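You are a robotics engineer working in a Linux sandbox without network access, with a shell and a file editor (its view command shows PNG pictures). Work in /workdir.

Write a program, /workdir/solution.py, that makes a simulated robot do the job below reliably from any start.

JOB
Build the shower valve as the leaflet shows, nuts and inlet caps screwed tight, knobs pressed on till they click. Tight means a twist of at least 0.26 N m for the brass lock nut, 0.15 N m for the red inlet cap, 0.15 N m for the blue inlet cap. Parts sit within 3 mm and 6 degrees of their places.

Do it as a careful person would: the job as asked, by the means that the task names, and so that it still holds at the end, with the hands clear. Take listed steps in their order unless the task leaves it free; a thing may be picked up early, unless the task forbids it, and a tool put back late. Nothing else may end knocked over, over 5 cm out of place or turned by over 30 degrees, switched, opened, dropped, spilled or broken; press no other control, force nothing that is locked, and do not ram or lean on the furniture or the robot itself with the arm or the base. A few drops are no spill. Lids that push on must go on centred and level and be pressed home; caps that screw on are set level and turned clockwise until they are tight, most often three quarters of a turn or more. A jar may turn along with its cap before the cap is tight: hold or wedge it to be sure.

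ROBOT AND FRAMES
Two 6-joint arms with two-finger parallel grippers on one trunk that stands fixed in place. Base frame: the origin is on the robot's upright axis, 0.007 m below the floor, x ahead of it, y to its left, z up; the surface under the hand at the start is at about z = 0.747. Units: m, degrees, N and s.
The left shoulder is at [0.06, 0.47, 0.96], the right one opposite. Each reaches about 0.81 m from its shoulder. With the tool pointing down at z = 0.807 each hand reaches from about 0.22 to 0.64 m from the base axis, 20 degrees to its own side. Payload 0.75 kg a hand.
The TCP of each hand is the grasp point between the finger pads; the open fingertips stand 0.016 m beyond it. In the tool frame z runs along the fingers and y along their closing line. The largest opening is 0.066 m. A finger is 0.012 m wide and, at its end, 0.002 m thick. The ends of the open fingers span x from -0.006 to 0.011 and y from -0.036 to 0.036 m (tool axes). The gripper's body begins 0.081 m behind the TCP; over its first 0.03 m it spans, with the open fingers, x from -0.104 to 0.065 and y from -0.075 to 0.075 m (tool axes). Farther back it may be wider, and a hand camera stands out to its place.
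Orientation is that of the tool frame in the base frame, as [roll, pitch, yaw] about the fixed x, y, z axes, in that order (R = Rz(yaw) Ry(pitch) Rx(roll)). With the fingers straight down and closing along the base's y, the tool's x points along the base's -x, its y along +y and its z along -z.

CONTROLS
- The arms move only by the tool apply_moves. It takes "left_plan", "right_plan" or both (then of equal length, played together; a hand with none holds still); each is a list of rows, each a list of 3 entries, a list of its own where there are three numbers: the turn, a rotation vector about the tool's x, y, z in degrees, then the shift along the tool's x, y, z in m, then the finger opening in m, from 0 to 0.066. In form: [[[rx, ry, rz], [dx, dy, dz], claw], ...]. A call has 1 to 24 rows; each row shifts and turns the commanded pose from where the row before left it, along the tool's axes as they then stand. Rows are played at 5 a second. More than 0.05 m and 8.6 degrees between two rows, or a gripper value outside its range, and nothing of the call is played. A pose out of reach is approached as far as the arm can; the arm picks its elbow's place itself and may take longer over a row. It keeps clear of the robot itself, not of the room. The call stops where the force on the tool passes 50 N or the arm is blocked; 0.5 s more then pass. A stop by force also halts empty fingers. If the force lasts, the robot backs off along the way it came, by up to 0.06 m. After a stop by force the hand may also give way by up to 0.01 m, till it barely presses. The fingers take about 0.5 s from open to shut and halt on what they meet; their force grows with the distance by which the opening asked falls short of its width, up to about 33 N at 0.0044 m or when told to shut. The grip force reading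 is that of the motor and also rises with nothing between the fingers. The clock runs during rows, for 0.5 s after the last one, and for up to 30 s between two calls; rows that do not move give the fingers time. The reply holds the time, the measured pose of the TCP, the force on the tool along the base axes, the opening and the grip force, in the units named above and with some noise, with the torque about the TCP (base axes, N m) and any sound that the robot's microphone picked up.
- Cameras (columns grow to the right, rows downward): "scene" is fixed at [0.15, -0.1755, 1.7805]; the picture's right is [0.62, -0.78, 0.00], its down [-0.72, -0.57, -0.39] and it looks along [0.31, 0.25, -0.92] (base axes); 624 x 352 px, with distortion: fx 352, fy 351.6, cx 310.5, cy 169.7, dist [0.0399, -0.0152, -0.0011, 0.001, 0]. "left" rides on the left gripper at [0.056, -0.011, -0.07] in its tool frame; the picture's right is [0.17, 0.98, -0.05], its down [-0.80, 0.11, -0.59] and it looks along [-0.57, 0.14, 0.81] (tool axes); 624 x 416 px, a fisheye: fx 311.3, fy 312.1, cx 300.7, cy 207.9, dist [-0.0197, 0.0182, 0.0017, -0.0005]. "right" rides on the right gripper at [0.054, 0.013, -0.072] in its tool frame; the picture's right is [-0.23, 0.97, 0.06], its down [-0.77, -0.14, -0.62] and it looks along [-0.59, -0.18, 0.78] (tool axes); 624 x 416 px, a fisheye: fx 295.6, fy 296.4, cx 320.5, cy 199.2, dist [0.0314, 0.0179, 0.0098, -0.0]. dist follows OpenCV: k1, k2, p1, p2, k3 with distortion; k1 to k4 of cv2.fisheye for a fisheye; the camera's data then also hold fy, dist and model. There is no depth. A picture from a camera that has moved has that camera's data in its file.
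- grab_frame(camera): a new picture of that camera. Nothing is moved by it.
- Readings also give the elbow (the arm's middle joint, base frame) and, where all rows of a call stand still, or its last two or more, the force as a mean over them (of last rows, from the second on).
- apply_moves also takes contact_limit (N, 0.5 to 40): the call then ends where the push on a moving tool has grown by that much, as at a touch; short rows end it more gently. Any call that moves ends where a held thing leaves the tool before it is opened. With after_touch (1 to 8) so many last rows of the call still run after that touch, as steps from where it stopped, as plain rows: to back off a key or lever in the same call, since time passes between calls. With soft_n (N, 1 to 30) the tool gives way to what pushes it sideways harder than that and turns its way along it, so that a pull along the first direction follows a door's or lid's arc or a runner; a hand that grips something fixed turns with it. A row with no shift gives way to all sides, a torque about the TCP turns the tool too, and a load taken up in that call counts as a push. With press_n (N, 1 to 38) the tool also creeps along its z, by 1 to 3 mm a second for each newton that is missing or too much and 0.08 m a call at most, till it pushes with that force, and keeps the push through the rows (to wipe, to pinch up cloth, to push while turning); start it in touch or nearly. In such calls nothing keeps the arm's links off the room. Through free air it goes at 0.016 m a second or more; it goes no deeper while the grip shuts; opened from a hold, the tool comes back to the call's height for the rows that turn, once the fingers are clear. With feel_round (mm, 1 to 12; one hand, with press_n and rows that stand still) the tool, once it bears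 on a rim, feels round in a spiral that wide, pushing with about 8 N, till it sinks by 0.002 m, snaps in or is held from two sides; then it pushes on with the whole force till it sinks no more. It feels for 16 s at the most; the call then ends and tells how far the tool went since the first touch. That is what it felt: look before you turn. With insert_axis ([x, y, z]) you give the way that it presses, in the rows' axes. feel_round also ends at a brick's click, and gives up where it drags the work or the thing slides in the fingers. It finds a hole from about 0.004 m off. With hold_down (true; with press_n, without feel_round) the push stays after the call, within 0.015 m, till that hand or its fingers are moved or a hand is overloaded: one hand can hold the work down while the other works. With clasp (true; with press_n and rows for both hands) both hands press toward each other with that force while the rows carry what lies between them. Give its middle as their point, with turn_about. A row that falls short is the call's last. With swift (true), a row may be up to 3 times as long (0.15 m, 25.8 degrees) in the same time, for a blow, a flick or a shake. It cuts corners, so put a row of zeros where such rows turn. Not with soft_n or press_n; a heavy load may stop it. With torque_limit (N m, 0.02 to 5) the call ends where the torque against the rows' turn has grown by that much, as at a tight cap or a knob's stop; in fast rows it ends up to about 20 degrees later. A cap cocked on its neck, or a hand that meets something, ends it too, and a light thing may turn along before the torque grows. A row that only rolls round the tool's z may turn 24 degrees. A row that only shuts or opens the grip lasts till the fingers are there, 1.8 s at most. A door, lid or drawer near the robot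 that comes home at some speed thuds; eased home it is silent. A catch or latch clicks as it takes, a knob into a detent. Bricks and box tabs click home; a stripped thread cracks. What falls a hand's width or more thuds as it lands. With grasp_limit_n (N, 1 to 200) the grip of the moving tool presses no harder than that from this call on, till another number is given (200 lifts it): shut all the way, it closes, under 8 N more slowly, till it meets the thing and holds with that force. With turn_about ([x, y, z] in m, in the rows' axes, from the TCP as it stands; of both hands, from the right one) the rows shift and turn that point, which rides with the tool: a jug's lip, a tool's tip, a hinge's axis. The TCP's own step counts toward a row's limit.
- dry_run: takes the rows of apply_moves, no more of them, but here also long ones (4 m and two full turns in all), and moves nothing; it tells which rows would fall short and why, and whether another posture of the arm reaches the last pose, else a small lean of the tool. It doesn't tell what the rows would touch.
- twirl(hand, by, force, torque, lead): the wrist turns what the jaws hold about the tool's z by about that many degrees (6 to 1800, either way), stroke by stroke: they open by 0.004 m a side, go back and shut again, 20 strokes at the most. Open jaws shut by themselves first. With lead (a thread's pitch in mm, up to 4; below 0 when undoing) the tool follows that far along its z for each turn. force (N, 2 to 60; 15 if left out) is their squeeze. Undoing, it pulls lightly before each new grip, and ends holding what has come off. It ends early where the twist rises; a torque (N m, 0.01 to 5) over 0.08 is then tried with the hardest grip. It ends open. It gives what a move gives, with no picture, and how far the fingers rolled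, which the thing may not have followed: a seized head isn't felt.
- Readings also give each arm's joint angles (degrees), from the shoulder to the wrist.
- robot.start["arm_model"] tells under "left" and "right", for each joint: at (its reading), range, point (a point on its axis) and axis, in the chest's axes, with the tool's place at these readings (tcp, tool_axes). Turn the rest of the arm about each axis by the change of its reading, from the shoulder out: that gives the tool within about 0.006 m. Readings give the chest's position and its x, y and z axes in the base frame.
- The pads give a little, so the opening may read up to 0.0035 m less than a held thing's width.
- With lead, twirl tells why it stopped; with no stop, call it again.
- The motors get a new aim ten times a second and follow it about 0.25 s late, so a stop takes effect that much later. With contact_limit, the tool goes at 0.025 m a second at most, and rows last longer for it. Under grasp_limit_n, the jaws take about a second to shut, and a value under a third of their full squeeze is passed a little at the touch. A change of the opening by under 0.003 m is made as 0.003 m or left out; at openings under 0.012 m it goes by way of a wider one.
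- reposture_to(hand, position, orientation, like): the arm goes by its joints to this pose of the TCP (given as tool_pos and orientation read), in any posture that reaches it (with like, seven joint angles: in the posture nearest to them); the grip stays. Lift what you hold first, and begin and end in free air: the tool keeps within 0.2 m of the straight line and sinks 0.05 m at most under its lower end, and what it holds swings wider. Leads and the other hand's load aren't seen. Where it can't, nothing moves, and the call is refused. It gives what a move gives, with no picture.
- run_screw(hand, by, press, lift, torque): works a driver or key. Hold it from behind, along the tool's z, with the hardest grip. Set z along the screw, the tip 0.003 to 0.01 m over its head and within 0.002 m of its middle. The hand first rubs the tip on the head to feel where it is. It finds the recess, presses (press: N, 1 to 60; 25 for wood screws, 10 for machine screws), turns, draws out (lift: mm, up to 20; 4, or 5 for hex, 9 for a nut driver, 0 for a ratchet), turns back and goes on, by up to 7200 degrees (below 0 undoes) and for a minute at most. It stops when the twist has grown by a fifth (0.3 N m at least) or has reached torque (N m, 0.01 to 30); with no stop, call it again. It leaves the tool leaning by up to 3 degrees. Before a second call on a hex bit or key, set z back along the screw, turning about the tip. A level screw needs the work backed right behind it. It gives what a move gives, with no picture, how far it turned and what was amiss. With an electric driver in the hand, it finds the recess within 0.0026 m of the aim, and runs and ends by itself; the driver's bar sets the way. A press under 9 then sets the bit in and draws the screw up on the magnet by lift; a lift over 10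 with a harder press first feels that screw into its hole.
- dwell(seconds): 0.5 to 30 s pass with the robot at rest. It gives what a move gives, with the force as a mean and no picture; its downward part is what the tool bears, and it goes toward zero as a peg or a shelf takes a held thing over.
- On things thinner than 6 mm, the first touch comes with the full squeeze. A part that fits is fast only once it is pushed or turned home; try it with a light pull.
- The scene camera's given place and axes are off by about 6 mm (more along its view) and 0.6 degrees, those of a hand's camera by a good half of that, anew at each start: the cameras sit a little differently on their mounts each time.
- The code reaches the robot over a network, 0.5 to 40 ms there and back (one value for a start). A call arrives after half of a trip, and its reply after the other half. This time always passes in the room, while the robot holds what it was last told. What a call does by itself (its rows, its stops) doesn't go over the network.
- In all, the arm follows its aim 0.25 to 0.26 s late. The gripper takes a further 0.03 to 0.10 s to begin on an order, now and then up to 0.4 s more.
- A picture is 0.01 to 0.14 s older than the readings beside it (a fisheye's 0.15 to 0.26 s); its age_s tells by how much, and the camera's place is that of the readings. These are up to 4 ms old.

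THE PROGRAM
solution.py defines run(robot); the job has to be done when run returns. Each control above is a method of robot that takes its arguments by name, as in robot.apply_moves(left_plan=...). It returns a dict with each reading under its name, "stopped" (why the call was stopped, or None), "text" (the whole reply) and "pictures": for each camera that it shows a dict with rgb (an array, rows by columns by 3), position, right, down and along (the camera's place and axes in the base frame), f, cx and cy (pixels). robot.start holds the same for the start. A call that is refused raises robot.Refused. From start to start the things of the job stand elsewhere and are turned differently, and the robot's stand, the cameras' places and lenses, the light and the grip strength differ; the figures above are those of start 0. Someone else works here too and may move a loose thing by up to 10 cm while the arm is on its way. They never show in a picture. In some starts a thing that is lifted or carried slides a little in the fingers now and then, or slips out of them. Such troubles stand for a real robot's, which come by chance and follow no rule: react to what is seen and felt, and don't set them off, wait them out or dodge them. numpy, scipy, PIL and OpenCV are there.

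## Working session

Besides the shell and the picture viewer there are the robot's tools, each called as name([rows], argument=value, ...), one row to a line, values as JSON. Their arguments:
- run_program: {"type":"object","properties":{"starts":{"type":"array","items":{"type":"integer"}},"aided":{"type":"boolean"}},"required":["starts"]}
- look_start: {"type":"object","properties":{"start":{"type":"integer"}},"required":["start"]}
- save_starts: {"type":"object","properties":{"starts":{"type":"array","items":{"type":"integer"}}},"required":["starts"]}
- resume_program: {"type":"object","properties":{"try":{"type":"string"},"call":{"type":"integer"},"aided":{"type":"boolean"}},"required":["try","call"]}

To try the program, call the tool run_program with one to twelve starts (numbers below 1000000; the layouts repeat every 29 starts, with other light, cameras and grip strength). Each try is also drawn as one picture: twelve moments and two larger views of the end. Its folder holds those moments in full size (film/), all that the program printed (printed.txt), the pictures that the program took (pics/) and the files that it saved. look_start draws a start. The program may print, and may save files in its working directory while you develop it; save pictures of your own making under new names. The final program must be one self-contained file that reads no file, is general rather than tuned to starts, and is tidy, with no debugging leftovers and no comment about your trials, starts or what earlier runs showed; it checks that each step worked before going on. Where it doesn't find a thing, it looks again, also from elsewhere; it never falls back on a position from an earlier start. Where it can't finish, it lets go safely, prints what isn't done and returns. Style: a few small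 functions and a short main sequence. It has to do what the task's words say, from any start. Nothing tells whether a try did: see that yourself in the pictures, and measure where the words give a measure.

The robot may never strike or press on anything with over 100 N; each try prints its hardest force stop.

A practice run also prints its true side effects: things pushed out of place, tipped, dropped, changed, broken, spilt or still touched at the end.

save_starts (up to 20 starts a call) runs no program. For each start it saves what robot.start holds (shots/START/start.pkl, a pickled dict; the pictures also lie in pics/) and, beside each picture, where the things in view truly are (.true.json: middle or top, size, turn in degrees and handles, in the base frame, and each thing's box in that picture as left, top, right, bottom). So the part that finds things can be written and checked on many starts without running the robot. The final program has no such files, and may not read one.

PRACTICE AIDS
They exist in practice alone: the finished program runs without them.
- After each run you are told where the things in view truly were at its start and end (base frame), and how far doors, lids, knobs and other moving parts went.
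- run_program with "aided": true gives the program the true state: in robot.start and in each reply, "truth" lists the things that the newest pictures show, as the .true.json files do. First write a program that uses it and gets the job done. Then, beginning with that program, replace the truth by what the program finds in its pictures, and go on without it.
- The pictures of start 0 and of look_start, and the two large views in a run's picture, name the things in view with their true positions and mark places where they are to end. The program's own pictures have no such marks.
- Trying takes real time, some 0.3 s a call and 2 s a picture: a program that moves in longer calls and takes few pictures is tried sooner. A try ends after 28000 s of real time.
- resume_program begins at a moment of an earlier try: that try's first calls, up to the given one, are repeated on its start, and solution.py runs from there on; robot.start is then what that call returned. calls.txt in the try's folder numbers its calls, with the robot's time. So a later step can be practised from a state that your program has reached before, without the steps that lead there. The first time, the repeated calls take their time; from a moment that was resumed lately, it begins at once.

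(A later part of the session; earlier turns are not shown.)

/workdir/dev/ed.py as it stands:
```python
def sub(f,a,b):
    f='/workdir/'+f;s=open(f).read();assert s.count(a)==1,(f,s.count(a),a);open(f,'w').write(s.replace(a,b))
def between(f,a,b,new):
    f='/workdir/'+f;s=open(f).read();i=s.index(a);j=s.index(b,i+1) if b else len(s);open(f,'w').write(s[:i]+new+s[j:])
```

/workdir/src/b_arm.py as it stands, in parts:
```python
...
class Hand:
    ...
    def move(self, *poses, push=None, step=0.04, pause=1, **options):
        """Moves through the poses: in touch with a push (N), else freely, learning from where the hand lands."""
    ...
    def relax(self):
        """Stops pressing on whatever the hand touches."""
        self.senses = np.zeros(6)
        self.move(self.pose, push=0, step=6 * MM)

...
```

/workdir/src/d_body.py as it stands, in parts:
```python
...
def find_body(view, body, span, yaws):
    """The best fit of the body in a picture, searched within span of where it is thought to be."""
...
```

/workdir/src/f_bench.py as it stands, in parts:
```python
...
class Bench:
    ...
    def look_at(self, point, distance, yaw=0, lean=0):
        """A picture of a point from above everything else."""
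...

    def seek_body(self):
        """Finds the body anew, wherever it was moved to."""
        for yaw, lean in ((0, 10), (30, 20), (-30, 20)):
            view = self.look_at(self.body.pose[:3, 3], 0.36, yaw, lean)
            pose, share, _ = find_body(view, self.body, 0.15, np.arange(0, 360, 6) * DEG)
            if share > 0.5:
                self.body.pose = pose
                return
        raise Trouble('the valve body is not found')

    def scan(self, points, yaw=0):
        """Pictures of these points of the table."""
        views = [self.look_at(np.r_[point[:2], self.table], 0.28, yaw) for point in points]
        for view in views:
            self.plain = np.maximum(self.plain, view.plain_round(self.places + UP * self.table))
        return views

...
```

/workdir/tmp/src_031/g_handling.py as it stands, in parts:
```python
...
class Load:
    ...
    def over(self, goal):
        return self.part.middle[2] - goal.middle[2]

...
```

```bash
cd /workdir && cat src/g_handling.py src/h_build.py src/z_main.py
```

```text
# ---------------------------------------------------------------- handling

GRIP_HEIGHT = {STRAINER: 33, RED_CAP: 16, BLUE_CAP: 16, FLOW: 50, THERMOSTAT: 50, NUT: 8, STOP_RING: 5.5, SLEEVE: 34,
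               TRIM_RING: 4, FLOW_KNOB: 14, HEAT_KNOB: 18}
LEANS = np.array(sorted(range(-176, 181, 4), key=abs)) * DEG


@dataclass(frozen=True)
class Grip:
    """How the fingers hold a part: turned round its axis, and leaning against it."""
    yaw: float
    lean: float

    def tool(self, part):
        place = frame(turn(swing(UP, part.pose[:3, 2])), part.at(GRIP_HEIGHT[part.kind]))
        pose = place @ pointing(np.zeros(3), self.yaw, self.lean)
        contact = np.array([np.clip(3 - 8 * pose[2, 0], 0, 7), 0, 13]) * MM
        return pose @ frame(at=-contact)


def grip_width(part):
    return 2 * part.size * min(radius for radius, foot, _ in part.kind.drums if foot < GRIP_HEIGHT[part.kind])


def grip_opening(part):
    return round(min(OPEN, grip_width(part) + 12 * MM), 3)


def grip_cost(bench, hand, part, grip, *ignored):
    """What speaks against a grip: being out of reach, near the joints' ends or other things, or having failed."""
    pose = grip.tool(part)
    if pose[2, 2] > -0.42 or abs(pose[2, 1]) > 0.4:
        return np.inf
    margins = hand.margins(pose) / [15, 18, 27, 15, 22, 15]
    if margins.min() < 0 or hand.margins(nudged(pose, UP * 0.03)).min() < -2:
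        return np.inf
    shape = hull(grip_opening(part))
    points = carry(pose, shape)
    if (points[:, 2] - 0.15 * (FINGERTIP - shape[:, 2])).min() < part.skin[:, 2].min() - 4 * MM < bench.table + 0.015:
        return np.inf
    joints = joints_for(hand.side, pose)
    room = bench.clearance(points, part, *ignored)
    failures = sum(length(gap(pose, failed) * np.repeat([30, 1.5], 3)) < 1 for failed in bench.failed_grips)
    return (np.sum(np.maximum(0, 1 - margins) ** 2) + 0.1 * abs(joints[[3, 5]]).sum() + 3 * abs(pose[2, 1])
            + 3 * max(0, 1 - room / (12 * MM)) ** 2 + 2 * (room < 3.5 * MM) + failures)


@dataclass
class Leg:
    """One carry of a part: to where, by which hand, and with which grips it is taken and set down."""
    cost: float = np.inf
    goal: Part = None
    hand: Hand = None
    taking: Grip = None
    setting: Grip = None


def first_leg(bench, part, goal):
    """The start of the best way to a goal, if need be by stops that stand the part up or pass it to the other hand."""
    @cache
    def best_grip(hand, at, lean):
        grips = [Grip(hand.bearing(at.middle) + yaw * DEG, lean) for yaw in range(-180, 180, 10)]
        return min(((grip_cost(bench, hand, at, grip, part), grip) for grip in grips), key=lambda pair: pair[0])

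    @cache
    def leg(start, end):
        best = Leg()
        for lean, hand in itertools.product(LEANS, bench.hands):
            slants = [abs(abs(lean) - tilt(at.pose)) for at in (start, end)]
            cost = sum(slants) + 0.3 * (hand is not bench.hand)
            if max(slants) < 66 * DEG and cost < best.cost and cost + best_grip(hand, start, lean)[0] < best.cost:
                (first, taking), (last, setting) = (best_grip(hand, at, lean) for at in (start, end))
                best = min(best, Leg(cost + first + last, end, hand, taking, setting), key=lambda way: way.cost)
        return best

    def total(way):
        return sum(leg(*pair).cost + 2 for pair in itertools.pairwise(way))

    ways = [(part, goal)]
    if total(ways[0]) > 6:
        places = bench.free_places(part, goal)
        stands = [part.resting(np.eye(3), place) for place in places]
        ways += [(part, stand, goal) for stand in stands]
        if tilt(part.pose) > 45 * DEG and min(map(total, ways)) > 11:
            ways += [(part, part.resting(rest, place), stand, goal)
                     for place, stand in zip(places, stands) for rest in FALLEN[:-1:7]]
    way = min(ways, key=total)
    if total(way) == np.inf:
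        raise Trouble(f'the {part.kind.name} cannot be reached')
    return leg(*way[:2])


def approach(bench, part, grip):
    """Takes the open hand to just above a part on the table, and returns the part as it shows from there."""
    above, aside = bench.lookout(grip.tool(part), part.middle)
    bench.go(aside)
    seen = part.refound(bench.hand.look(), 8 * MM, 1 * DEG if tilt(part.pose) < 5 * DEG else 3 * DEG)
    if seen.score < 0.45:
        raise Trouble(f'the {part.kind.name} is no longer there')
    bench.hand.claw = grip_opening(part)
    bench.hand.settle(nudged(above, seen.middle - part.middle), 2 * MM, 2)
    return seen


def pick(bench, part, grip):
    """Picks a part up."""
    hand, seen = bench.hand, approach(bench, part, grip)
    above, tool = hand.pose, grip.tool(seen)
    hand.settle(tool)
    hand.grip(0)
    if hand.reading('width') < 0.5 * grip_width(part):
        bench.failed_grips.append(tool)
        raise Trouble(f'the fingers have missed the {part.kind.name}')
    held = inverse(hand.pose) @ seen.pose
    held = nudged(held, 0, swing(held[:3, 2], held[:3, 2] * [1, 0, 1]))
    load = Load(bench, seen, grip, nudged(held, -Y * held[1, 3]))
    bench.loose.remove(part)
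    hand.glide(above, step=0.01)
    load.inspect(4 * MM)
    return load


class Load:
    """A part in the working hand: where it was taken from, and its pose in the tool frame."""

    def __init__(self, bench, origin, grip, held):
        self.bench, self.hand, self.origin, self.grip, self.held = bench, bench.hand, origin, grip, held

    @property
    def part(self):
        return replace(self.origin, pose=self.hand.pose @ self.held, host=None)

    @property
    def points(self):
        return replace(self.origin, pose=self.held).skin

    def over(self, goal):
        return self.part.middle[2] - goal.middle[2]

    def tool_for(self, goal, rise):
        """The tool pose that holds the part so high over a goal."""
        tool = self.grip.tool(goal)
        tool = nudged(tool, 0, swing((tool @ self.held)[:3, 2], goal.pose[:3, 2]))
        return nudged(tool, goal.pose[:3, 3] + UP * rise - (tool @ self.held)[:3, 3])

    def check(self):
        if self.hand.reading('width') < 3 * MM:
            self.bench.loose.insert(0, self.part)
            raise Trouble(f'the {self.origin.kind.name} has slipped out of the fingers')

    def inspect(self, span):
        """Looks how the part sits in the fingers; returns the rest of the picture."""
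        view = self.hand.look()
        self.check()
        seen = replace(self.part, pose=view.tool @ self.held).refound(view, span, 3 * DEG)
        if seen.score > 0.45:
            self.held = inverse(view.tool) @ seen.pose
        view.blank(seen.skin)
        return view

    def carry_to(self, goal, grip):
        """Takes the part to where the camera faces its goal, and looks."""
        self.grip = grip
        above, aside = self.bench.lookout(self.tool_for(goal, 0), goal.middle, self.points)
        self.bench.go(aside, self.points)
        view = self.inspect(8 * MM)
        self.hand.glide(above)
        return view

    def lower(self, goal, force, stir=0):
        """Lowers the part step by step; where it sticks, stirs it and pushes harder, up to the force or a click."""
        push, self.hand.sounds = 0, ''
        while push <= force and self.over(goal) > -4 * MM and 'snap' not in self.hand.sounds:
            before = self.over(goal)
            pose = self.tool_for(goal, before - 5 * MM)
            radius = min(stir, 1 * MM + push * 0.15 * MM) * (push > 0 and before > 3 * MM)
            circle = [nudged(pose, radius * turn(UP * angle * DEG)[:, 0]) for angle in range(0, 361, 45) if radius]
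            self.hand.move(*circle, pose, push=push, step=4 * MM, pause=2)
            self.check()
            if self.hand.reading('wrist_force')[2] > 40 or self.hand.reply['stopped']:
                break
            gain = before - self.over(goal)
            push = push + 5 if gain < 1.5 * MM else max(0, push - 5) if gain > 5 * MM else push
        self.hand.relax()

    def release(self):
        """Opens the fingers, lifts them clear and returns the part as it was left."""
        part = self.part
        self.bench.loose.insert(0, part)
        self.hand.grip(grip_opening(part))
        self.hand.glide(nudged(self.hand.pose, UP * (part.skin[:, 2].max() + 0.03 - self.hand.pose[2, 3])), step=0.01)
        return part

    def set_down(self, goal, grip):
        self.carry_to(goal, grip)
        self.hand.settle(self.tool_for(goal, 14 * MM), 2 * MM)
        self.lower(replace(goal, pose=nudged(goal.pose, -UP * 6 * MM)), 0)
        self.release()


# ---------------------------------------------------------------- the valve

@dataclass(frozen=True)
class Seat:
    """Where a part belongs: the heights of its foot (mm) on entering and at rest, and what makes it fast."""
    kind: Kind
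    place: tuple
    entry: float
    height: float
    force: float
    twist: float = 0
    clicks: bool = False

    def goal(self, body, sunk=0):
        return Part(self.kind, body.spot(self.place, self.height - sunk), body.size, host=body)


LEAFLET = ([Seat(STRAINER, place, INLET_TOP, 13.5, 10) for place in INLETS]
           + [Seat(kind, place, 52.5, 36, 10, twist=0.15) for kind, place in zip((RED_CAP, BLUE_CAP), INLETS)]
           + [Seat(kind, place, BORE_TOP, 19, 25) for kind, place in zip((FLOW, THERMOSTAT, FLOW), BORES)]
           + [Seat(NUT, place, 80, 51.5, 10, twist=0.26) for place in BORES]
           + [Seat(STOP_RING, BORES[1], 92, 62.4, 20)]
           + [Seat(SLEEVE, place, 72, 34.4, 20) for place in BORES]
           + [Seat(TRIM_RING, place, 78, 56, 25) for place in BORES]
           + [Seat(kind, place, 92, 79.5, 20, clicks=True)
              for kind, place in zip((FLOW_KNOB, HEAT_KNOB, FLOW_KNOB), BORES)])
PITCH = 1.5


def insert(bench, load, seat, grip):
    """Sets a held part on its seat and pushes it home; tells whether it went home."""
    if not bench.refit_body(load.carry_to(seat.goal(bench.body), grip)):
        bench.seek_body()
        bench.refit_body(load.carry_to(seat.goal(bench.body), grip))
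    rise = (seat.entry + 6 - seat.height) * bench.body.size
    for span in (4, 12, 12):
        load.hand.settle(load.tool_for(seat.goal(bench.body), rise + (span - 4) * MM), 2 * MM, 2)
        bench.refit_body(load.inspect(span * MM))
        goal = seat.goal(bench.body)
        load.hand.settle(load.tool_for(goal, rise - 2 * MM))
        load.lower(goal, seat.force, 3.5 * MM)
        if load.over(goal) < 4.5 * MM:
            return True
    return False


def look_at_seat(bench, goal, grip):
    """Looks closely at the body and at a part on it; returns that part as seen, and a free pose above it."""
    above, aside = bench.lookout(grip.tool(goal), goal.middle)
    on_body = inverse(bench.body.pose) @ goal.pose
    bench.hand.claw = OPEN
    bench.go(aside)
    view = bench.hand.look()
    bench.refit_body(view)
    return replace(goal, pose=bench.body.pose @ on_body).refound(view, 8 * MM, 2 * DEG), above


def press(bench, seat, grip):
    """Presses on a knob's top with the fingertips until it clicks."""
    hand, knob = bench.hand, seat.goal(bench.body)
    tool = grip.tool(knob)
    tip = np.array([np.clip(3.5 - 40 * tool[2, 0], *FINGER[0, :2]) * MM, 0, FINGERTIP])
    tool = nudged(tool, knob.at(knob.kind.height) - carry(tool, tip))
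    hand.claw = 0.014
    bench.go(nudged(tool, UP * 0.02))
    hand.settle(nudged(tool, UP * 0.009))
    Load(bench, knob, grip, inverse(tool) @ knob.pose).lower(knob, 35)
    hand.glide(nudged(tool, UP * 0.02), step=0.01)
    if 'snap' not in hand.sounds:
        raise Trouble(f'the {seat.kind.name} does not click')


def stroke(bench, hand, part, lean):
    """The longest clockwise run of free grips round a part, five degrees apart."""
    grips = [Grip(hand.bearing(part.middle) + yaw * DEG, lean) for yaw in range(150, -151, -5)]
    runs = itertools.groupby(grips, lambda grip: grip_cost(bench, hand, part, grip) < 3.2)
    return max((list(run) for free, run in runs if free), key=len, default=[])


def turning(bench, seat, grips):
    """Turns a part on and on, stroke by stroke, and tells the twist after each small step."""
    def poses(some):
        return [grip.tool(seat.goal(bench.body, min(5, PITCH * turned / 360))) for grip in some]

    hand, at, turned, snug = bench.hand, len(grips) // 2, 0, False
    _, above = look_at_seat(bench, seat.goal(bench.body), grips[at])
    hand.claw = opening = grip_opening(seat.goal(bench.body))
    hand.settle(above, 2 * MM, 2)
    hand.settle(*poses([grips[at]]), 2 * MM, 2)
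    while turned < 5 * 360:
        hand.move(*poses(grips[at::-1]))
        bench.refit_body(hand.look())
        hand.settle(*poses(grips[:1]))
        hand.grip(0)
        at = 0
        while at < len(grips) - 1:
            ahead = grips[at + 1:at + (2 if snug else 3)]
            at, turned = at + len(ahead), turned + 5 * len(ahead)
            hand.move(*poses(ahead), push=10 if snug else 3, pause=2)
            twist = hand.reading('moment')[2]
            snug = twist > 0.15
            if twist > 0.25:
                bench.refit_body(hand.look())
            yield twist * (abs(np.sin(grips[at].lean) * np.sin(grips[at].yaw - hand.bearing(hand.pose[:3, 3]))) < 0.13)
        hand.relax()
        hand.grip(opening)


def tighten(bench, seat):
    """Screws a part down until its twist is well over the one asked for, or has stayed over it for a while."""
    strokes = {(hand, lean): stroke(bench, hand, seat.goal(bench.body, 3), lean * DEG)
               for hand in bench.hands for lean in range(0, 56, 5)}
    hand, lean = max(strokes, key=lambda way: min(len(strokes[way]), 24) + 2 * (way[0] is bench.hand) - way[1] / 4)
    if len(strokes[hand, lean]) < 4:
        raise Trouble(f'there is no room to turn the {seat.kind.name}')
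    bench.use(hand)
    strained = 0
    for twist in turning(bench, seat, strokes[hand, lean]):
        strained += twist > seat.twist + 0.08
        if twist > seat.twist + 0.22 or strained > 6:
            break
    else:
        raise Trouble(f'the {seat.kind.name} does not get tight')
    hand.relax()
    hand.grip(grip_opening(seat.goal(bench.body)))
    hand.glide(nudged(hand.pose, UP * 0.05), step=0.01)


def place(bench, seat):
    """Brings a part one leg nearer to its seat; tells whether it now sits there."""
    goal = seat.goal(bench.body)
    part = bench.locate(seat.kind)
    leg = first_leg(bench, part, goal)
    bench.use(leg.hand)
    load = pick(bench, part, leg.taking)
    if leg.goal is not goal:
        load.set_down(leg.goal, leg.setting)
        return False
    if not insert(bench, load, seat, leg.setting):
        bench.failed_grips.append(leg.setting.tool(goal))
        load.set_down(load.origin, leg.taking)
        raise Trouble(f'the {seat.kind.name} does not go home')
    part = load.release()
    seen, _ = look_at_seat(bench, seat.goal(bench.body), leg.setting)
    if seen.score < 0.4 or length(seen.middle - seat.goal(bench.body).middle) > 5 * MM:
        raise Trouble(f'the {seat.kind.name} does not sit right')
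    if seat.clicks and 'snap' not in bench.hand.sounds:
        press(bench, seat, leg.setting)
    bench.loose.remove(part)
    return True


def mount(bench, seat):
    for _ in range(6):
        try:
            if place(bench, seat):
                break
        except Trouble as trouble:
            print(f'Trying again: {trouble}.')
            bench.hand.grip(OPEN)
    else:
        raise Trouble(f'the {seat.kind.name} is not in place')
    if seat.twist:
        tighten(bench, seat)
    for radius, _, top in seat.kind.drums:
        bench.body.slabs += discs([seat.place], radius, seat.height + top - 4 * bool(seat.twist))


def run(robot):
    bench, undone = Bench(robot), list(LEAFLET)
    try:
        bench.survey()
        while undone:
            mount(bench, undone[0])
            undone.pop(0)
    except Trouble as trouble:
        print(f'Stopped: {trouble}. Not done:', ', '.join(seat.kind.name for seat in undone))
    bench.park()
```

```bash
cd /workdir/dev && cat wrap.py full.py lib.py smoke.py ed.py; cat ov.py lg.py
```

```text
"""development only: runs the real program with logging"""
import lib,traceback,functools,copy
from lib import *
U=np.array([MM,MM,MM,DEG,DEG,DEG])
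exec(compile(open('/workdir/src/z_main.py').read(),'z_main','exec'),lib.__dict__)
def say(*a,end='\n'):
    with open('dev.txt','a') as f: print(*a,file=f,end=end)
def r1(x): return ','.join('%.1f'%v for v in np.atleast_1d(x))
def dump(name,e):
    with open(name+'.pks','ab') as f: pickle.dump(e,f)
def around(owner,name):
    def deco(w):
        old=getattr(owner,name)
        setattr(owner,name,lambda *a,**k:w(old,*a,**k))
    return deco
def call(s,n):
    if n.startswith('__'): raise AttributeError(n)
    def f(**k):
        r=getattr(s.r,n)(**k);STATE['calls']+=1
        if n!='grab_frame': dump('moves',(STATE['calls'],n,k,{a:b for a,b in r.items() if a not in ('pictures','text','truth')}))
        if 'truth' in r: STATE['truth']=r['truth']
        if 'time' in r: STATE['time']=r['time']
        if n!='grab_frame' and (r.get('stopped') or r.get('heard')): say('   !#%d'%STATE['calls'],r.get('stopped') or '',r.get('heard') or '')
        return r
    return f
Rec.__getattr__=call
def look(self):
    v=lib._look(self);v.index=STATE['calls'];os.makedirs('seen',exist_ok=True);cv2.imwrite(f'seen/{v.index}.bmp',np.ascontiguousarray(v.picture['rgb']))
    dump('log',dict(picture={k:x for k,x in v.picture.items() if k!='rgb'},side=self.side,joints=v.joints,opening=v.opening,offsets=self.offsets,mount=self.mount,given_mount=self.given_mount,tag=sys._getframe(1).f_code.co_name,truth=STATE.get('truth'),call=STATE['calls']))
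    return v
Hand.look=look
@around(Part,'refound')
def _(old,p,v,span,lean):
    q=old(p,v,span,lean);who=sys._getframe(2).f_code.co_name
    dump('fits',dict(call=v.index,who=who,span=span,guess=p,fit=q))
    say('  %s #%d'%(who[:4],v.index),r1((q.middle-p.middle)/MM),'t',r1(tilt(q.pose)/DEG),'s %.2f'%q.score,'w',r1(v.opening/MM));return q
@around(lib,'fit_edges')
def _(old,*a):
    r=old(*a);STATE['share']=max(STATE.get('share',0),r[1]);return r
@around(Bench,'refit_body')
def _(old,B,v):
    b=B.body.pose;STATE['share']=0;ok=old(B,v);dump('bodies',dict(call=v.index,before=b,body=B.body))
    if STATE.get('watch'): say('[b%s]'%r1((gap(B.body.pose,b)/U)[[0,1,5]]) if ok else '[bFAIL]',end=' ')
    else: say('      body',r1((gap(B.body.pose,b)/U)[[0,1,2,5]]),'%.2f'%STATE['share'],'' if ok else 'FAILED');return ok
@around(Bench,'examine')
def _(old,B,p):
    q=old(B,p);dump('fits',dict(call=STATE['calls'],who='examine',guess=p,fit=q))
    say('  exam #%d'%STATE['calls'],r1((q.middle-p.middle)/MM),'t',r1(tilt(q.pose)/DEG),'s %.2f'%q.score,'at',r1(q.middle[:2]/MM),'low',r1((q.skin[:,2].min()-B.table)/MM));return q
@around(Bench,'spot_parts')
def _(old,B,V,wanted,rests):
    n=len(B.loose);old(B,V,wanted,rests);say('  spot #%d'%STATE['calls'],len(rests),[(p.kind.name[:6],round(float(p.score),2)) for p in B.loose[:len(B.loose)-n]])
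@around(lib,'first_leg')
def _(old,B,p,goal):
    t=time.process_time();l=old(B,p,goal);h=l.hand;d=lambda x:length((x.middle-SHOULDER[h.side])[:2])
    say('  leg',h.side,'cost %.1f'%l.cost,'lean',round(l.taking.lean/DEG),'yaws',round((l.taking.yaw-h.bearing(p.middle))/DEG),round((l.setting.yaw-h.bearing(l.goal.middle))/DEG),'dist %.2f %.2f'%(d(p),d(l.goal)),'' if l.goal is goal else 'STOP '+r1(l.goal.middle/MM),'cpu %.1f'%(time.process_time()-t));return l
@around(Hand,'settle')
def _(old,h,pose,*a):
    ok=old(h,pose,*a)
    if not ok and not a and not STATE.get('watch'): say('      unsettled #%d'%STATE['calls'],r1(gap(h.pose,pose)[:3]/MM),'Fz',h.reading('wrist_force')[2])
    return ok
@around(Hand,'move')
def _(old,h,*a,**k):
    r=old(h,*a,**k)
    if STATE.get('watch') and k.get('push') is not None: say(STATE['watch'](h,a,k),end=' ')
    return r
@around(Load,'lower')
def _(old,l,goal,*a):
    STATE['watch']=lambda h,a,k:'%d:%s/%d'%(k['push'],r1((l.part.pose-goal.pose)[:3,3]/MM),h.reading('wrist_force')[2])
    say('  lower #%d'%STATE['calls'],end=' ')
    try: return old(l,goal,*a)
    finally: STATE['watch']=None;say()
@around(lib,'turning')
def _(old,B,seat,g):
    say('  stroke',B.hand.side,5*len(g)-5,'lean',round(g[0].lean/DEG));return old(B,seat,g)
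@around(lib,'tighten')
def _(old,B,seat):
    STATE['watch']=lambda h,a,k:'%d:%.2f'%((np.arctan2(-h.pose[0,1],h.pose[1,1])-h.bearing(h.pose[:3,3]))/DEG%360,h.reading('moment')[2]) if k['push'] else '|w%.1f f%d l%d|'%(h.reading('width')/MM,h.reading('wrist_force')[2],180-tilt(h.pose)/DEG)
    save(B,seat,'t')
    try: return old(B,seat)
    finally: STATE['watch']=None;say()
def save(B,seat,tag=''):
    Hand.__getstate__=lambda h:{k:v for k,v in h.__dict__.items() if k not in ('robot','reply')}
    i=LEAFLET.index(seat);pickle.dump((STATE['calls'],B),open(f'state{i}{tag}.pks','wb'))
    say('%d%s %s #%d t %d cpu %d'%(i,tag,seat.kind.name,STATE['calls'],STATE.get('time',0),time.process_time()))
@around(lib,'mount')
def _(old,B,seat):
    save(B,seat);return old(B,seat)
def both(*a): say('!!',*a);print(*a)
lib.print=both
def full(robot):
    try: lib.run(Rec(robot))
    except Exception as e: say('CRASH',repr(e),[(os.path.basename(f.filename),f.lineno) for f in traceback.extract_tb(e.__traceback__) if 'src' in f.filename]);print('CRASH',repr(e))
    import resource;say('end #%d t %d cpu %d mem %d'%(STATE['calls'],STATE['time'],time.process_time(),resource.getrusage(0).ru_maxrss/1024))
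def restore(robot,run,name):
    STATE['calls'],B=pickle.load(open(f'/workdir/runs/{run}_start{start_number()}/state{name}.pks','rb'));robot=Rec(robot)
    K={k.name:k for s in KIT.values() for k in s}
    for p in B.loose+B.missing: p.kind=K[p.kind.name]
    for h in B.hands: h.robot,h.reply=robot,robot.start
    return B
import sys
sys.path.insert(0,'/workdir/dev')
import wrap
def run(robot):
    wrap.full(robot)
"""development only: loads the source pieces and records what a try sees"""
import glob,pickle,time,os,sys
os.environ.setdefault('OPENBLAS_NUM_THREADS','1')
for _f in sorted(glob.glob('/workdir/src/[a-y]_*.py')): exec(compile(open(_f).read(),_f,'exec'))
cv2.setNumThreads(1)
np.set_printoptions(precision=2,suppress=True,linewidth=200)
LOG=[];STATE={'tag':'','calls':0}
def extra(r):
    return [l for l in r['text'].split('\n') if not l.startswith(('left_','right_','chest','time','left joints allow','right joints allow','stops so far'))]
class Rec:
    def __init__(s,robot): s.r=robot;s.start=robot.start;s.Refused=robot.Refused
    def __getattr__(s,n):
        def f(**k):
            r=getattr(s.r,n)(**k);STATE['calls']+=1
            if n!='grab_frame':
                with open('moves.pks','ab') as f: pickle.dump((STATE['calls'],n,k,{a:b for a,b in r.items() if a not in ('pictures','text','truth')}),f)
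            if 'truth' in r: STATE['truth']=r['truth']
            if 'time' in r: STATE['time']=r['time']
            if n!='grab_frame' and extra(r): print('   #',STATE['calls'],' | '.join(extra(r)).replace('; the commanded pose is now the measured one','*'))
            return r
        return f
_look=Hand.look
def look(self,tag=None):
    v=_look(self);v.index=len(LOG)
    e=dict(picture=v.picture,side=self.side,joints=v.joints,opening=v.opening,offsets=self.offsets,mount=self.mount,given_mount=self.given_mount,tag=tag or STATE['tag'],truth=STATE.get('truth'),call=STATE['calls'],force=self.reading('wrist_force'))
    with open('log.pks','ab') as f: pickle.dump(e,f)
    LOG.append(None)
    return v
Hand.look=look
def show(h,tag=''):
    t=h.pose
    print(tag,'#%d'%STATE['calls'],np.round(t[:3,3]*1000,1),'z',np.round(t[:2,2]/DEG,1),'yaw',round(np.arctan2(-t[1,0],-t[0,0])/DEG,1),'F',h.reading('wrist_force'),'M',h.reading('moment'),'w',h.reading('width'),h.reading('grip_force'))
class Fake:
    camera_at=Hand.camera_at
    def __init__(s,e): s.side,s.offsets,s.mount,s.given_mount=e['side'],e['offsets'],e['mount'],e['given_mount']
def entries(run,name='log'):
    with open(glob.glob(f'/workdir/runs/{run}/{name}.pks')[0],'rb') as f:
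        while True:
            try: yield pickle.load(f)
            except EOFError: return
def views(run,which=None):
    out=[]
    for i,e in enumerate(entries(run)):
        if which is None or e['call'] in which:
            if 'rgb' not in e['picture']: e['picture']['rgb']=cv2.imread(f"/workdir/runs/{run}/seen/{e['call']}.bmp")
            v=HandView(e['picture'],Fake(e),e['joints'],e['opening']);v.e=e;v.index=i;v.tag=e['tag'];v.rgb=e['picture']['rgb'];out.append(v)
    return out
def start_number(): return int(os.getcwd().split('start')[-1].split('_')[0])
from tools import sheet,plot
def setup(robot):
    c=pickle.load(open(f'/workdir/tmp/cal{start_number()}.pkl','rb'));robot=Rec(robot);hands=[]
    for side,(o,m,g) in zip(('left','right'),c['hands']):
        h=Hand.__new__(Hand);h.robot,h.side,h.reply=robot,side,robot.start
        h.offsets,h.mount,h.given_mount=o,m,g;h.senses=np.zeros(6);h.aim=aim_for(side,h.joints,h.senses,0);h.claw=OPEN;h.sounds='';hands.append(h)
    return robot,Body(*c['body']),*hands
def crop(v,p,half=60):
    u=v.pixels(carry(inverse(v.camera),p)).round().astype(int)
    return cv2.getRectSubPix(np.ascontiguousarray(v.picture['rgb']),(2*half+1,2*half+1),(float(u[0]),float(u[1])))
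def overlay(v,things,centre=None,half=70,s=3,gamma=0.7):
    c=inverse(v.camera)
    if centre is None: centre=things[0].at(things[0].kind.height/2)
    u=v.pixels(carry(c,centre)).round()
    im=cv2.resize(crop(v,centre,half),None,fx=s,fy=s,interpolation=cv2.INTER_CUBIC);im=(255*(im/255)**gamma).astype(np.uint8)
    for t,col in zip(things,[(0,255,0),(0,255,255),(255,0,255)]*20):
        rel=c@t.pose;p,_=t.edges(inverse(rel)[:3,3])
        for q in (v.pixels(carry(rel,p))-u+half+0.5)*s-0.5:
            x,y=np.round(q).astype(int)
            if 0<=x<im.shape[1] and 0<=y<im.shape[0]: im[y,x]=col;im[y,x-1]=col
    return im
def triangulate(obs,x0):
    r=least_squares(lambda x:np.concatenate([v.pixels(carry(inverse(v.camera),x))-u for v,u in obs]),x0);return r.x,abs(r.fun).max()
def surveyviews(s,run='014'):
    c=pickle.load(open(f'/workdir/tmp/cal{s}.pkl','rb'));V=[v for v in views(f'{run}_start{s}') if v.tag=='survey']
    for v in V: v.hand.offsets,v.hand.mount,_=c['hands'][v.hand.side=='right']
    return Body(*c['body']),V
"""smoke.py run starts...: the build sequence against a mock robot and mock vision"""
import wrap
from wrap import *
os.chdir('/workdir/tmp');LINES=[]
wrap.say=lambda *a,**k:LINES.append(' '.join(map(str,a)));wrap.dump=wrap.save=lambda *a:0
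lib.aim_for=lambda side,j,s,p:j
class Mock:
    def __init__(s,B):
        s.p={h.side:forward(h.side,h.aim) for h in B.hands};s.w=dict(left=OPEN,right=OPEN);s.n=0
    def reply(s):
        r=dict(stopped=None,heard='snap' if 0.014 in s.w.values() else '')
        for k,p in s.p.items(): r.update({k+'_tool_pos':p[:3,3],k+'_orientation':Rotation.from_matrix(p[:3,:3]).as_euler('xyz',degrees=True),k+'_width':s.w[k] or 0.04,k+'_wrist_force':[0,0,0],k+'_moment':[0,0,0.6*(s.n%150>110)]})
        return r
    def apply_moves(s,**k):
        s.n+=1
        for side in s.p:
            for a,d,c in k.get(side+'_plan',[]):
                assert length(np.array(a,float))<=8.6 and length(np.array(d,float))<=0.05 and 0<=c<=OPEN
                s.p[side]=s.p[side]@frame(turn(np.array(a)*DEG),d);s.w[side]=c
        return s.reply()
    def dwell(s,**k): return s.reply()
for n in sys.argv[2:]:
    run=f'{sys.argv[1]}_start{n}';_,B=pickle.load(open(f'/workdir/runs/{run}/state0.pks','rb'));M=Mock(B)
    pic=views(run,[4])[0].picture
    for h in B.hands: h.robot,h.reply=M,M.reply()
    Hand.look=lambda h:HandView(pic,h,h.joints,OPEN)
    Part.refound=lambda p,*a:replace(p,score=0.9);lib.best_rest=lambda p,*a:replace(p,score=0.9);Bench.refit_body=lambda *a:True;Bench.spot_parts=lambda *a:None
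    LINES.clear()
    for seat in LEAFLET:
        try: lib.mount(B,seat)
        except Trouble as e: print('  ',e)
    print(n,M.n,' '.join(l.split()[1][0]+l.split()[3]+'/'+l.split()[5]+'S'*('STOP' in l) for l in LINES if l.startswith('  leg')),[l[9:] for l in LINES if l.startswith('  stroke')])
def sub(f,a,b):
    f='/workdir/'+f;s=open(f).read();assert s.count(a)==1,(f,s.count(a),a);open(f,'w').write(s.replace(a,b))
def between(f,a,b,new):
    f='/workdir/'+f;s=open(f).read();i=s.index(a);j=s.index(b,i+1) if b else len(s);open(f,'w').write(s[:i]+new+s[j:])
"""ov.py run:call,call ... : overlays of logged fits (-f whole pictures)"""
from lib import *
ims=[];lab=[];F='-f' in sys.argv
for a in [x for x in sys.argv[1:] if x[0]!='-']:
    run,cs=a.split(':');cs=[int(c) for c in cs.split(',')];run=run.replace('_','_start')
    fits=list(entries(run,'fits'));bodies=list(entries(run,'bodies'))
    for v in views(run,cs):
        c=v.e['call'];th=[f['fit'] for f in fits if f['call']==c]+[b['body'] for b in bodies if b['call']==c]
        if F or not th:
            im=v.rgb.copy()
            for t in th:
                rel=inverse(v.camera)@t.pose
                for q in v.pixels(carry(rel,t.edges(inverse(rel)[:3,3])[0])): cv2.circle(im,tuple(np.int32(q.round())),0,(0,255,0))
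            ims.append(cv2.resize(im,None,fx=0.8,fy=0.8,interpolation=cv2.INTER_AREA))
        else: ims.append(overlay(v,th,half=80,s=2))
        lab.append(f'{run[9:]}#{c} {v.tag}')
sheet(ims,'a',cols=min(len(ims),3 if F else 4),labels=lab)
"""lg.py run [first [last]] [-v]: compact view of dev.txt"""
import sys,re,glob
a=[x for x in sys.argv[1:] if x[0]!='-'];V='-v' in sys.argv;Q='-q' in sys.argv
lo=int(a[1]) if len(a)>1 else -1;hi=int(a[2]) if len(a)>2 else (lo if len(a)>1 else 99)
num=lambda s:[float(x) for x in s.split(',')]
for d in sorted(glob.glob(f'/workdir/runs/{a[0]}')):
  print('==',d.split('/')[-1]);cur=-1;head=None
  for l in open(d+'/dev.txt').read().split('\n'):
    m=re.match(r'(\d+)t? [a-z]',l)
    if m: cur=int(m.group(1));head=l.split(' t ')[0];continue
    if not lo<=cur<=hi or not l.strip(): continue
    w=l.split()
    if not V:
        l=re.sub(r'\s*unsettled #\d+ (\S+) Fz \S+',lambda m:m.group(0) if max(map(abs,num(m.group(1))))>(5 if Q else 3) else '',l);w=l.split()
        if w and w[0][:2]=='[b' and w[1:2]==['look']: l=l[l.index('  look'):];w=w[1:]
        if not w: continue
        if w[0]=='body' and max(map(abs,num(w[1])))<(4 if Q else 2) and float(w[2])>0.5: continue
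        if w[0] in('insp','appr','look') and max(map(abs,num(w[2])))<(4 if Q else 3) and float(w[6])>(0.5 if Q else 0.58) and (float(w[4])<7 or Q): continue
        if w[0]=='stroke': continue
        if w[0]=='exam' and float(w[6])>0.64 and float(w[4])<(30 if Q else 6): continue
        if w[0]=='leg' and float(w[3])<(3.5 if Q else 2) and 'STOP' not in l: continue
        if w[0]=='spot':
            sc=eval(l[l.index('['):])
            if cur<0 and len(sc) in(9,11) and min(s for _,s in sc)>0.6: continue
            if cur<0: l='  spot %d %s'%(len(sc),[s for s in sc if s[1]<0.62])
        if w[0]=='lower' or re.match(r'\d+:\S+,\S+/',w[0]):
            st=[x for x in w if re.match(r'\d+:\S+,\S+/',x)]
            if st:
                e=num(st[-1].split(':')[1].split('/')[0])
                if abs(e[2])<2.6 and max(map(abs,e))<3.5 and ('!' not in l or 'snap' in l): continue
            if len(w)>9: l=' '.join(['  ']+w[:4]+['..%d..'%len(w)]+w[-4:])
        if w[0][:2]=='[b':
            t=[float(x.split(':')[1]) for x in w if re.match(r'\d+:',x)] or [0]
            b=[num(x[2:-1]) for x in w if re.match(r'\[b-?\d',x)] or [[0,0,0]]
            free=t[:-12] or [0]
            l='  n%d st%d %s free %.2f..%.2f body %s f%d '%(len(t),l.count('|w'),(re.findall(r' (l\d+)\|',l) or [''])[-1],min(free),max(free),[round(sum(c)) for c in zip(*b)],l.count('FAIL'))+' '.join('%.2f'%x for x in t[-7:])+(l[l.index('!'):] if '!' in l else '')
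            if Q and t[-1]>0.37 and max(free)<0.3 and abs(sum(x[2] for x in b))<3 and len(t)>80: continue
    if head: print(head);head=None
    print(l[:700])
```

```bash
cd /workdir/dev && grep -h '!#' ../runs/031_start*/dev.txt | grep -o '!#[0-9]* .\{0,90\}' | sed 's/!#[0-9]* //' | sed 's/[0-9.-]\+/N/g' | sort | uniq -c | sort -rn | head; python lg.py '031_start[12]?' 2 9 | grep -E '^==|  n[0-9]+ st' | cut -c1-160
```

```text
      9  snap
      1 stopped in row N (left hand): the held thing left the tool; the commanded pose is now the 
      1 stopped in row N (left hand): the held thing left the tool; the commanded pose is now the
== 031_start10
  n131 st5 l0 free -0.04..0.08 body [0, 2, -2] f0 0.01 0.02 0.05 0.17 0.21 0.20 0.59
  n130 st5 l0 free -0.02..0.13 body [0, -3, 1] f0 0.05 0.04 0.01 0.06 0.14 0.15 0.69
  n142 st12 l19 free -0.04..0.52 body [-10, 8, -3] f0 0.56 0.68 0.63 0.52 0.45 0.46 0.51
  n133 st5 l0 free -0.04..0.11 body [-1, -1, 0] f0 0.06 0.09 0.16 0.24 0.15 0.47 0.64
  n134 st5 l0 free -0.02..0.10 body [0, -3, 1] f0 0.05 0.06 0.22 0.37 0.35 0.48 0.67
== 031_start20
  n110 st4 l0 free -0.03..0.09 body [0, 0, 0] f0 0.04 0.01 0.02 0.10 0.17 0.22 0.54
  n111 st4 l0 free -0.04..0.09 body [1, 0, 0] f0 0.02 0.00 0.07 0.20 0.23 0.18 0.61
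  n113 st9 l5 free -0.02..0.09 body [0, 1, 0] f0 0.03 0.03 0.14 0.22 0.34 0.46 0.58
  n110 st4 l0 free -0.01..0.11 body [1, 1, 0] f0 0.04 0.07 0.05 0.01 0.03 0.14 0.66
  n110 st4 l0 free -0.02..0.09 body [1, 2, -1] f0 0.07 0.06 0.09 0.03 0.17 0.17 0.54
== 031_start22
  n120 st4 l0 free -0.04..0.08 body [1, 0, 0] f0 0.03 0.06 -0.02 0.05 0.12 0.18 0.50
  n119 st4 l0 free -0.03..0.11 body [-1, 1, 0] f0 0.03 0.03 0.00 0.05 0.14 0.27 0.52
  n129 st5 l0 free -0.03..0.13 body [-1, 1, 0] f0 0.26 0.46 0.34 0.32 0.22 0.17 0.49
  n135 st5 l0 free -0.03..0.45 body [-4, 3, -1] f0 0.32 0.32 0.43 0.42 0.22 0.25 0.42
  n123 st5 l0 free -0.01..0.09 body [0, 1, 0] f0 0.04 0.16 0.00 0.09 0.25 0.37 0.50
```

```bash
cd /workdir/dev && cat > e1.py <<'EOF'
from ed import *
sub('src/b_arm.py',"self.move(self.pose, push=0, step=6 * MM)","self.move(self.pose, push=2, step=6 * MM)")
sub('src/g_handling.py','''        """Lowers the part step by step; where it sticks, stirs it and pushes harder, up to the force or a click."""
''','''        """Lowers the part step by step; where it sticks, stirs it and pushes harder, up to the force or a click.

        Returns how far over the goal it has stayed.
        """
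''')
sub('src/g_handling.py','''push
        self.hand.relax()
''','''push
        short = self.over(goal)
        self.hand.relax()
        return short
''')
between('src/f_bench.py','    def seek_body','    def scan(','''    def seek_body(self):
        """Looks for the body anew, wherever it was moved to; tells whether it is found."""
        for yaw, lean, span in ((0, 10, 0.04), (30, 20, 0.15), (-30, 20, 0.15), (0, 0, 0.15)):
            view = self.look_at(self.body.pose[:3, 3], 0.33, yaw, lean)
            pose, share, _ = find_body(view, self.body, span, heading(self.body.pose) + np.arange(-60, 61, 6) * DEG * span / 0.05)
            if share > 0.5:
                self.body.pose = pose
                return True
        return False

''')
EOF
grep -n "arctan2(body.pose\[1, 0\]" ../src/*.py; grep -n "heading" ../src/*.py; cat t34.py | head -40; ls ../runs | tail -30
```

```text
../src/d_body.py:158:    anchor = frame(turn(UP * np.arctan2(body.pose[1, 0], body.pose[0, 0])), [*body.pose[:2, 3], 0.742])
../src/d_body.py:191:        heading = np.arctan2(body.pose[1, 0], body.pose[0, 0])
../src/d_body.py:191:        heading = np.arctan2(body.pose[1, 0], body.pose[0, 0])
../src/d_body.py:192:        seen, share, information = find_body(view, body, 0.06, heading + np.arange(-12, 13, 6) * DEG)
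../src/f_bench.py:150:            heading = turn(UP * self.hand.bearing(gone.middle))
../src/f_bench.py:151:            views = self.scan(gone.middle + np.array([(-0.12, 0, 0), (-0.02, 0.08, 0), (-0.02, -0.08, 0)]) @ heading.T)
from lib import *
import re
U=np.array([MM,MM,MM,DEG,DEG,DEG])
def cases(run):
    marks=[(int(c),int(i),t) for i,t,c in re.findall(r'^(\d+)(t?) [a-z ]+#(\d+)',open(f'/workdir/runs/{run}/dev.txt').read(),re.M)]
    F={f['call']:f for f in entries(run,'fits')};Bs=list(entries(run,'bodies'));E={e['call']:e for e in entries(run)}
    for b in Bs:
        e=dict(E[b['call']]);e['picture']=dict(e['picture'],rgb=cv2.imread(f"/workdir/runs/{run}/seen/{e['call']}.bmp"));v=HandView(e['picture'],Fake(e),e['joints'],e['opening']);v.e=e;v.rgb=e['picture']['rgb']
        _,i,t=[m for m in marks if m[0]<b['call']][-1];f=F.get(b['call'])
        if f and f['who']=='inspect': v.blank(f['fit'].skin)
        body=Body(b['before'],b['body'].size);body.fittings={(s.kind,s.place):s.height-4.5*bool(s.twist) for s in LEAFLET[:i]}
        yield v,body,b['body'],i,t,f
if __name__=='__main__':
  for s in (10,20,22):
    R={};t0=time.time()
    for v,body,old,i,t,f in cases(f'031_start{s}'):
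        if t or f['who']!='inspect': continue
        p,sh,_=fit_edges([v],old.pose,body.edges,(5,4,3,2,1.5),[2*MM]*3+[0.1*DEG]*2+[DEG]);x=np.r_[LEAFLET[i].place,60]*body.size
        R.setdefault(i,[]).append('%.2f/%.1f'%(sh,length(carry(p,x)-carry(old.pose,x))/MM))
    print(s,round(time.time()-t0),'; '.join('%d: %s'%(i,' '.join(r)) for i,r in R.items()))
017_start0
018_start0
019_start0
020_start0
021_start0
022_start0
023_start0
024_start0
024_start7
025_start0
026_start0
027_start0
028_start0
029_start0
029_start10
029_start22
030_start10
030_start20
030_start22
030_start25
030_start3
030_start7
030_start8
031_start10
031_start20
031_start22
031_start3
031_start7
031_start8
032_start0
```

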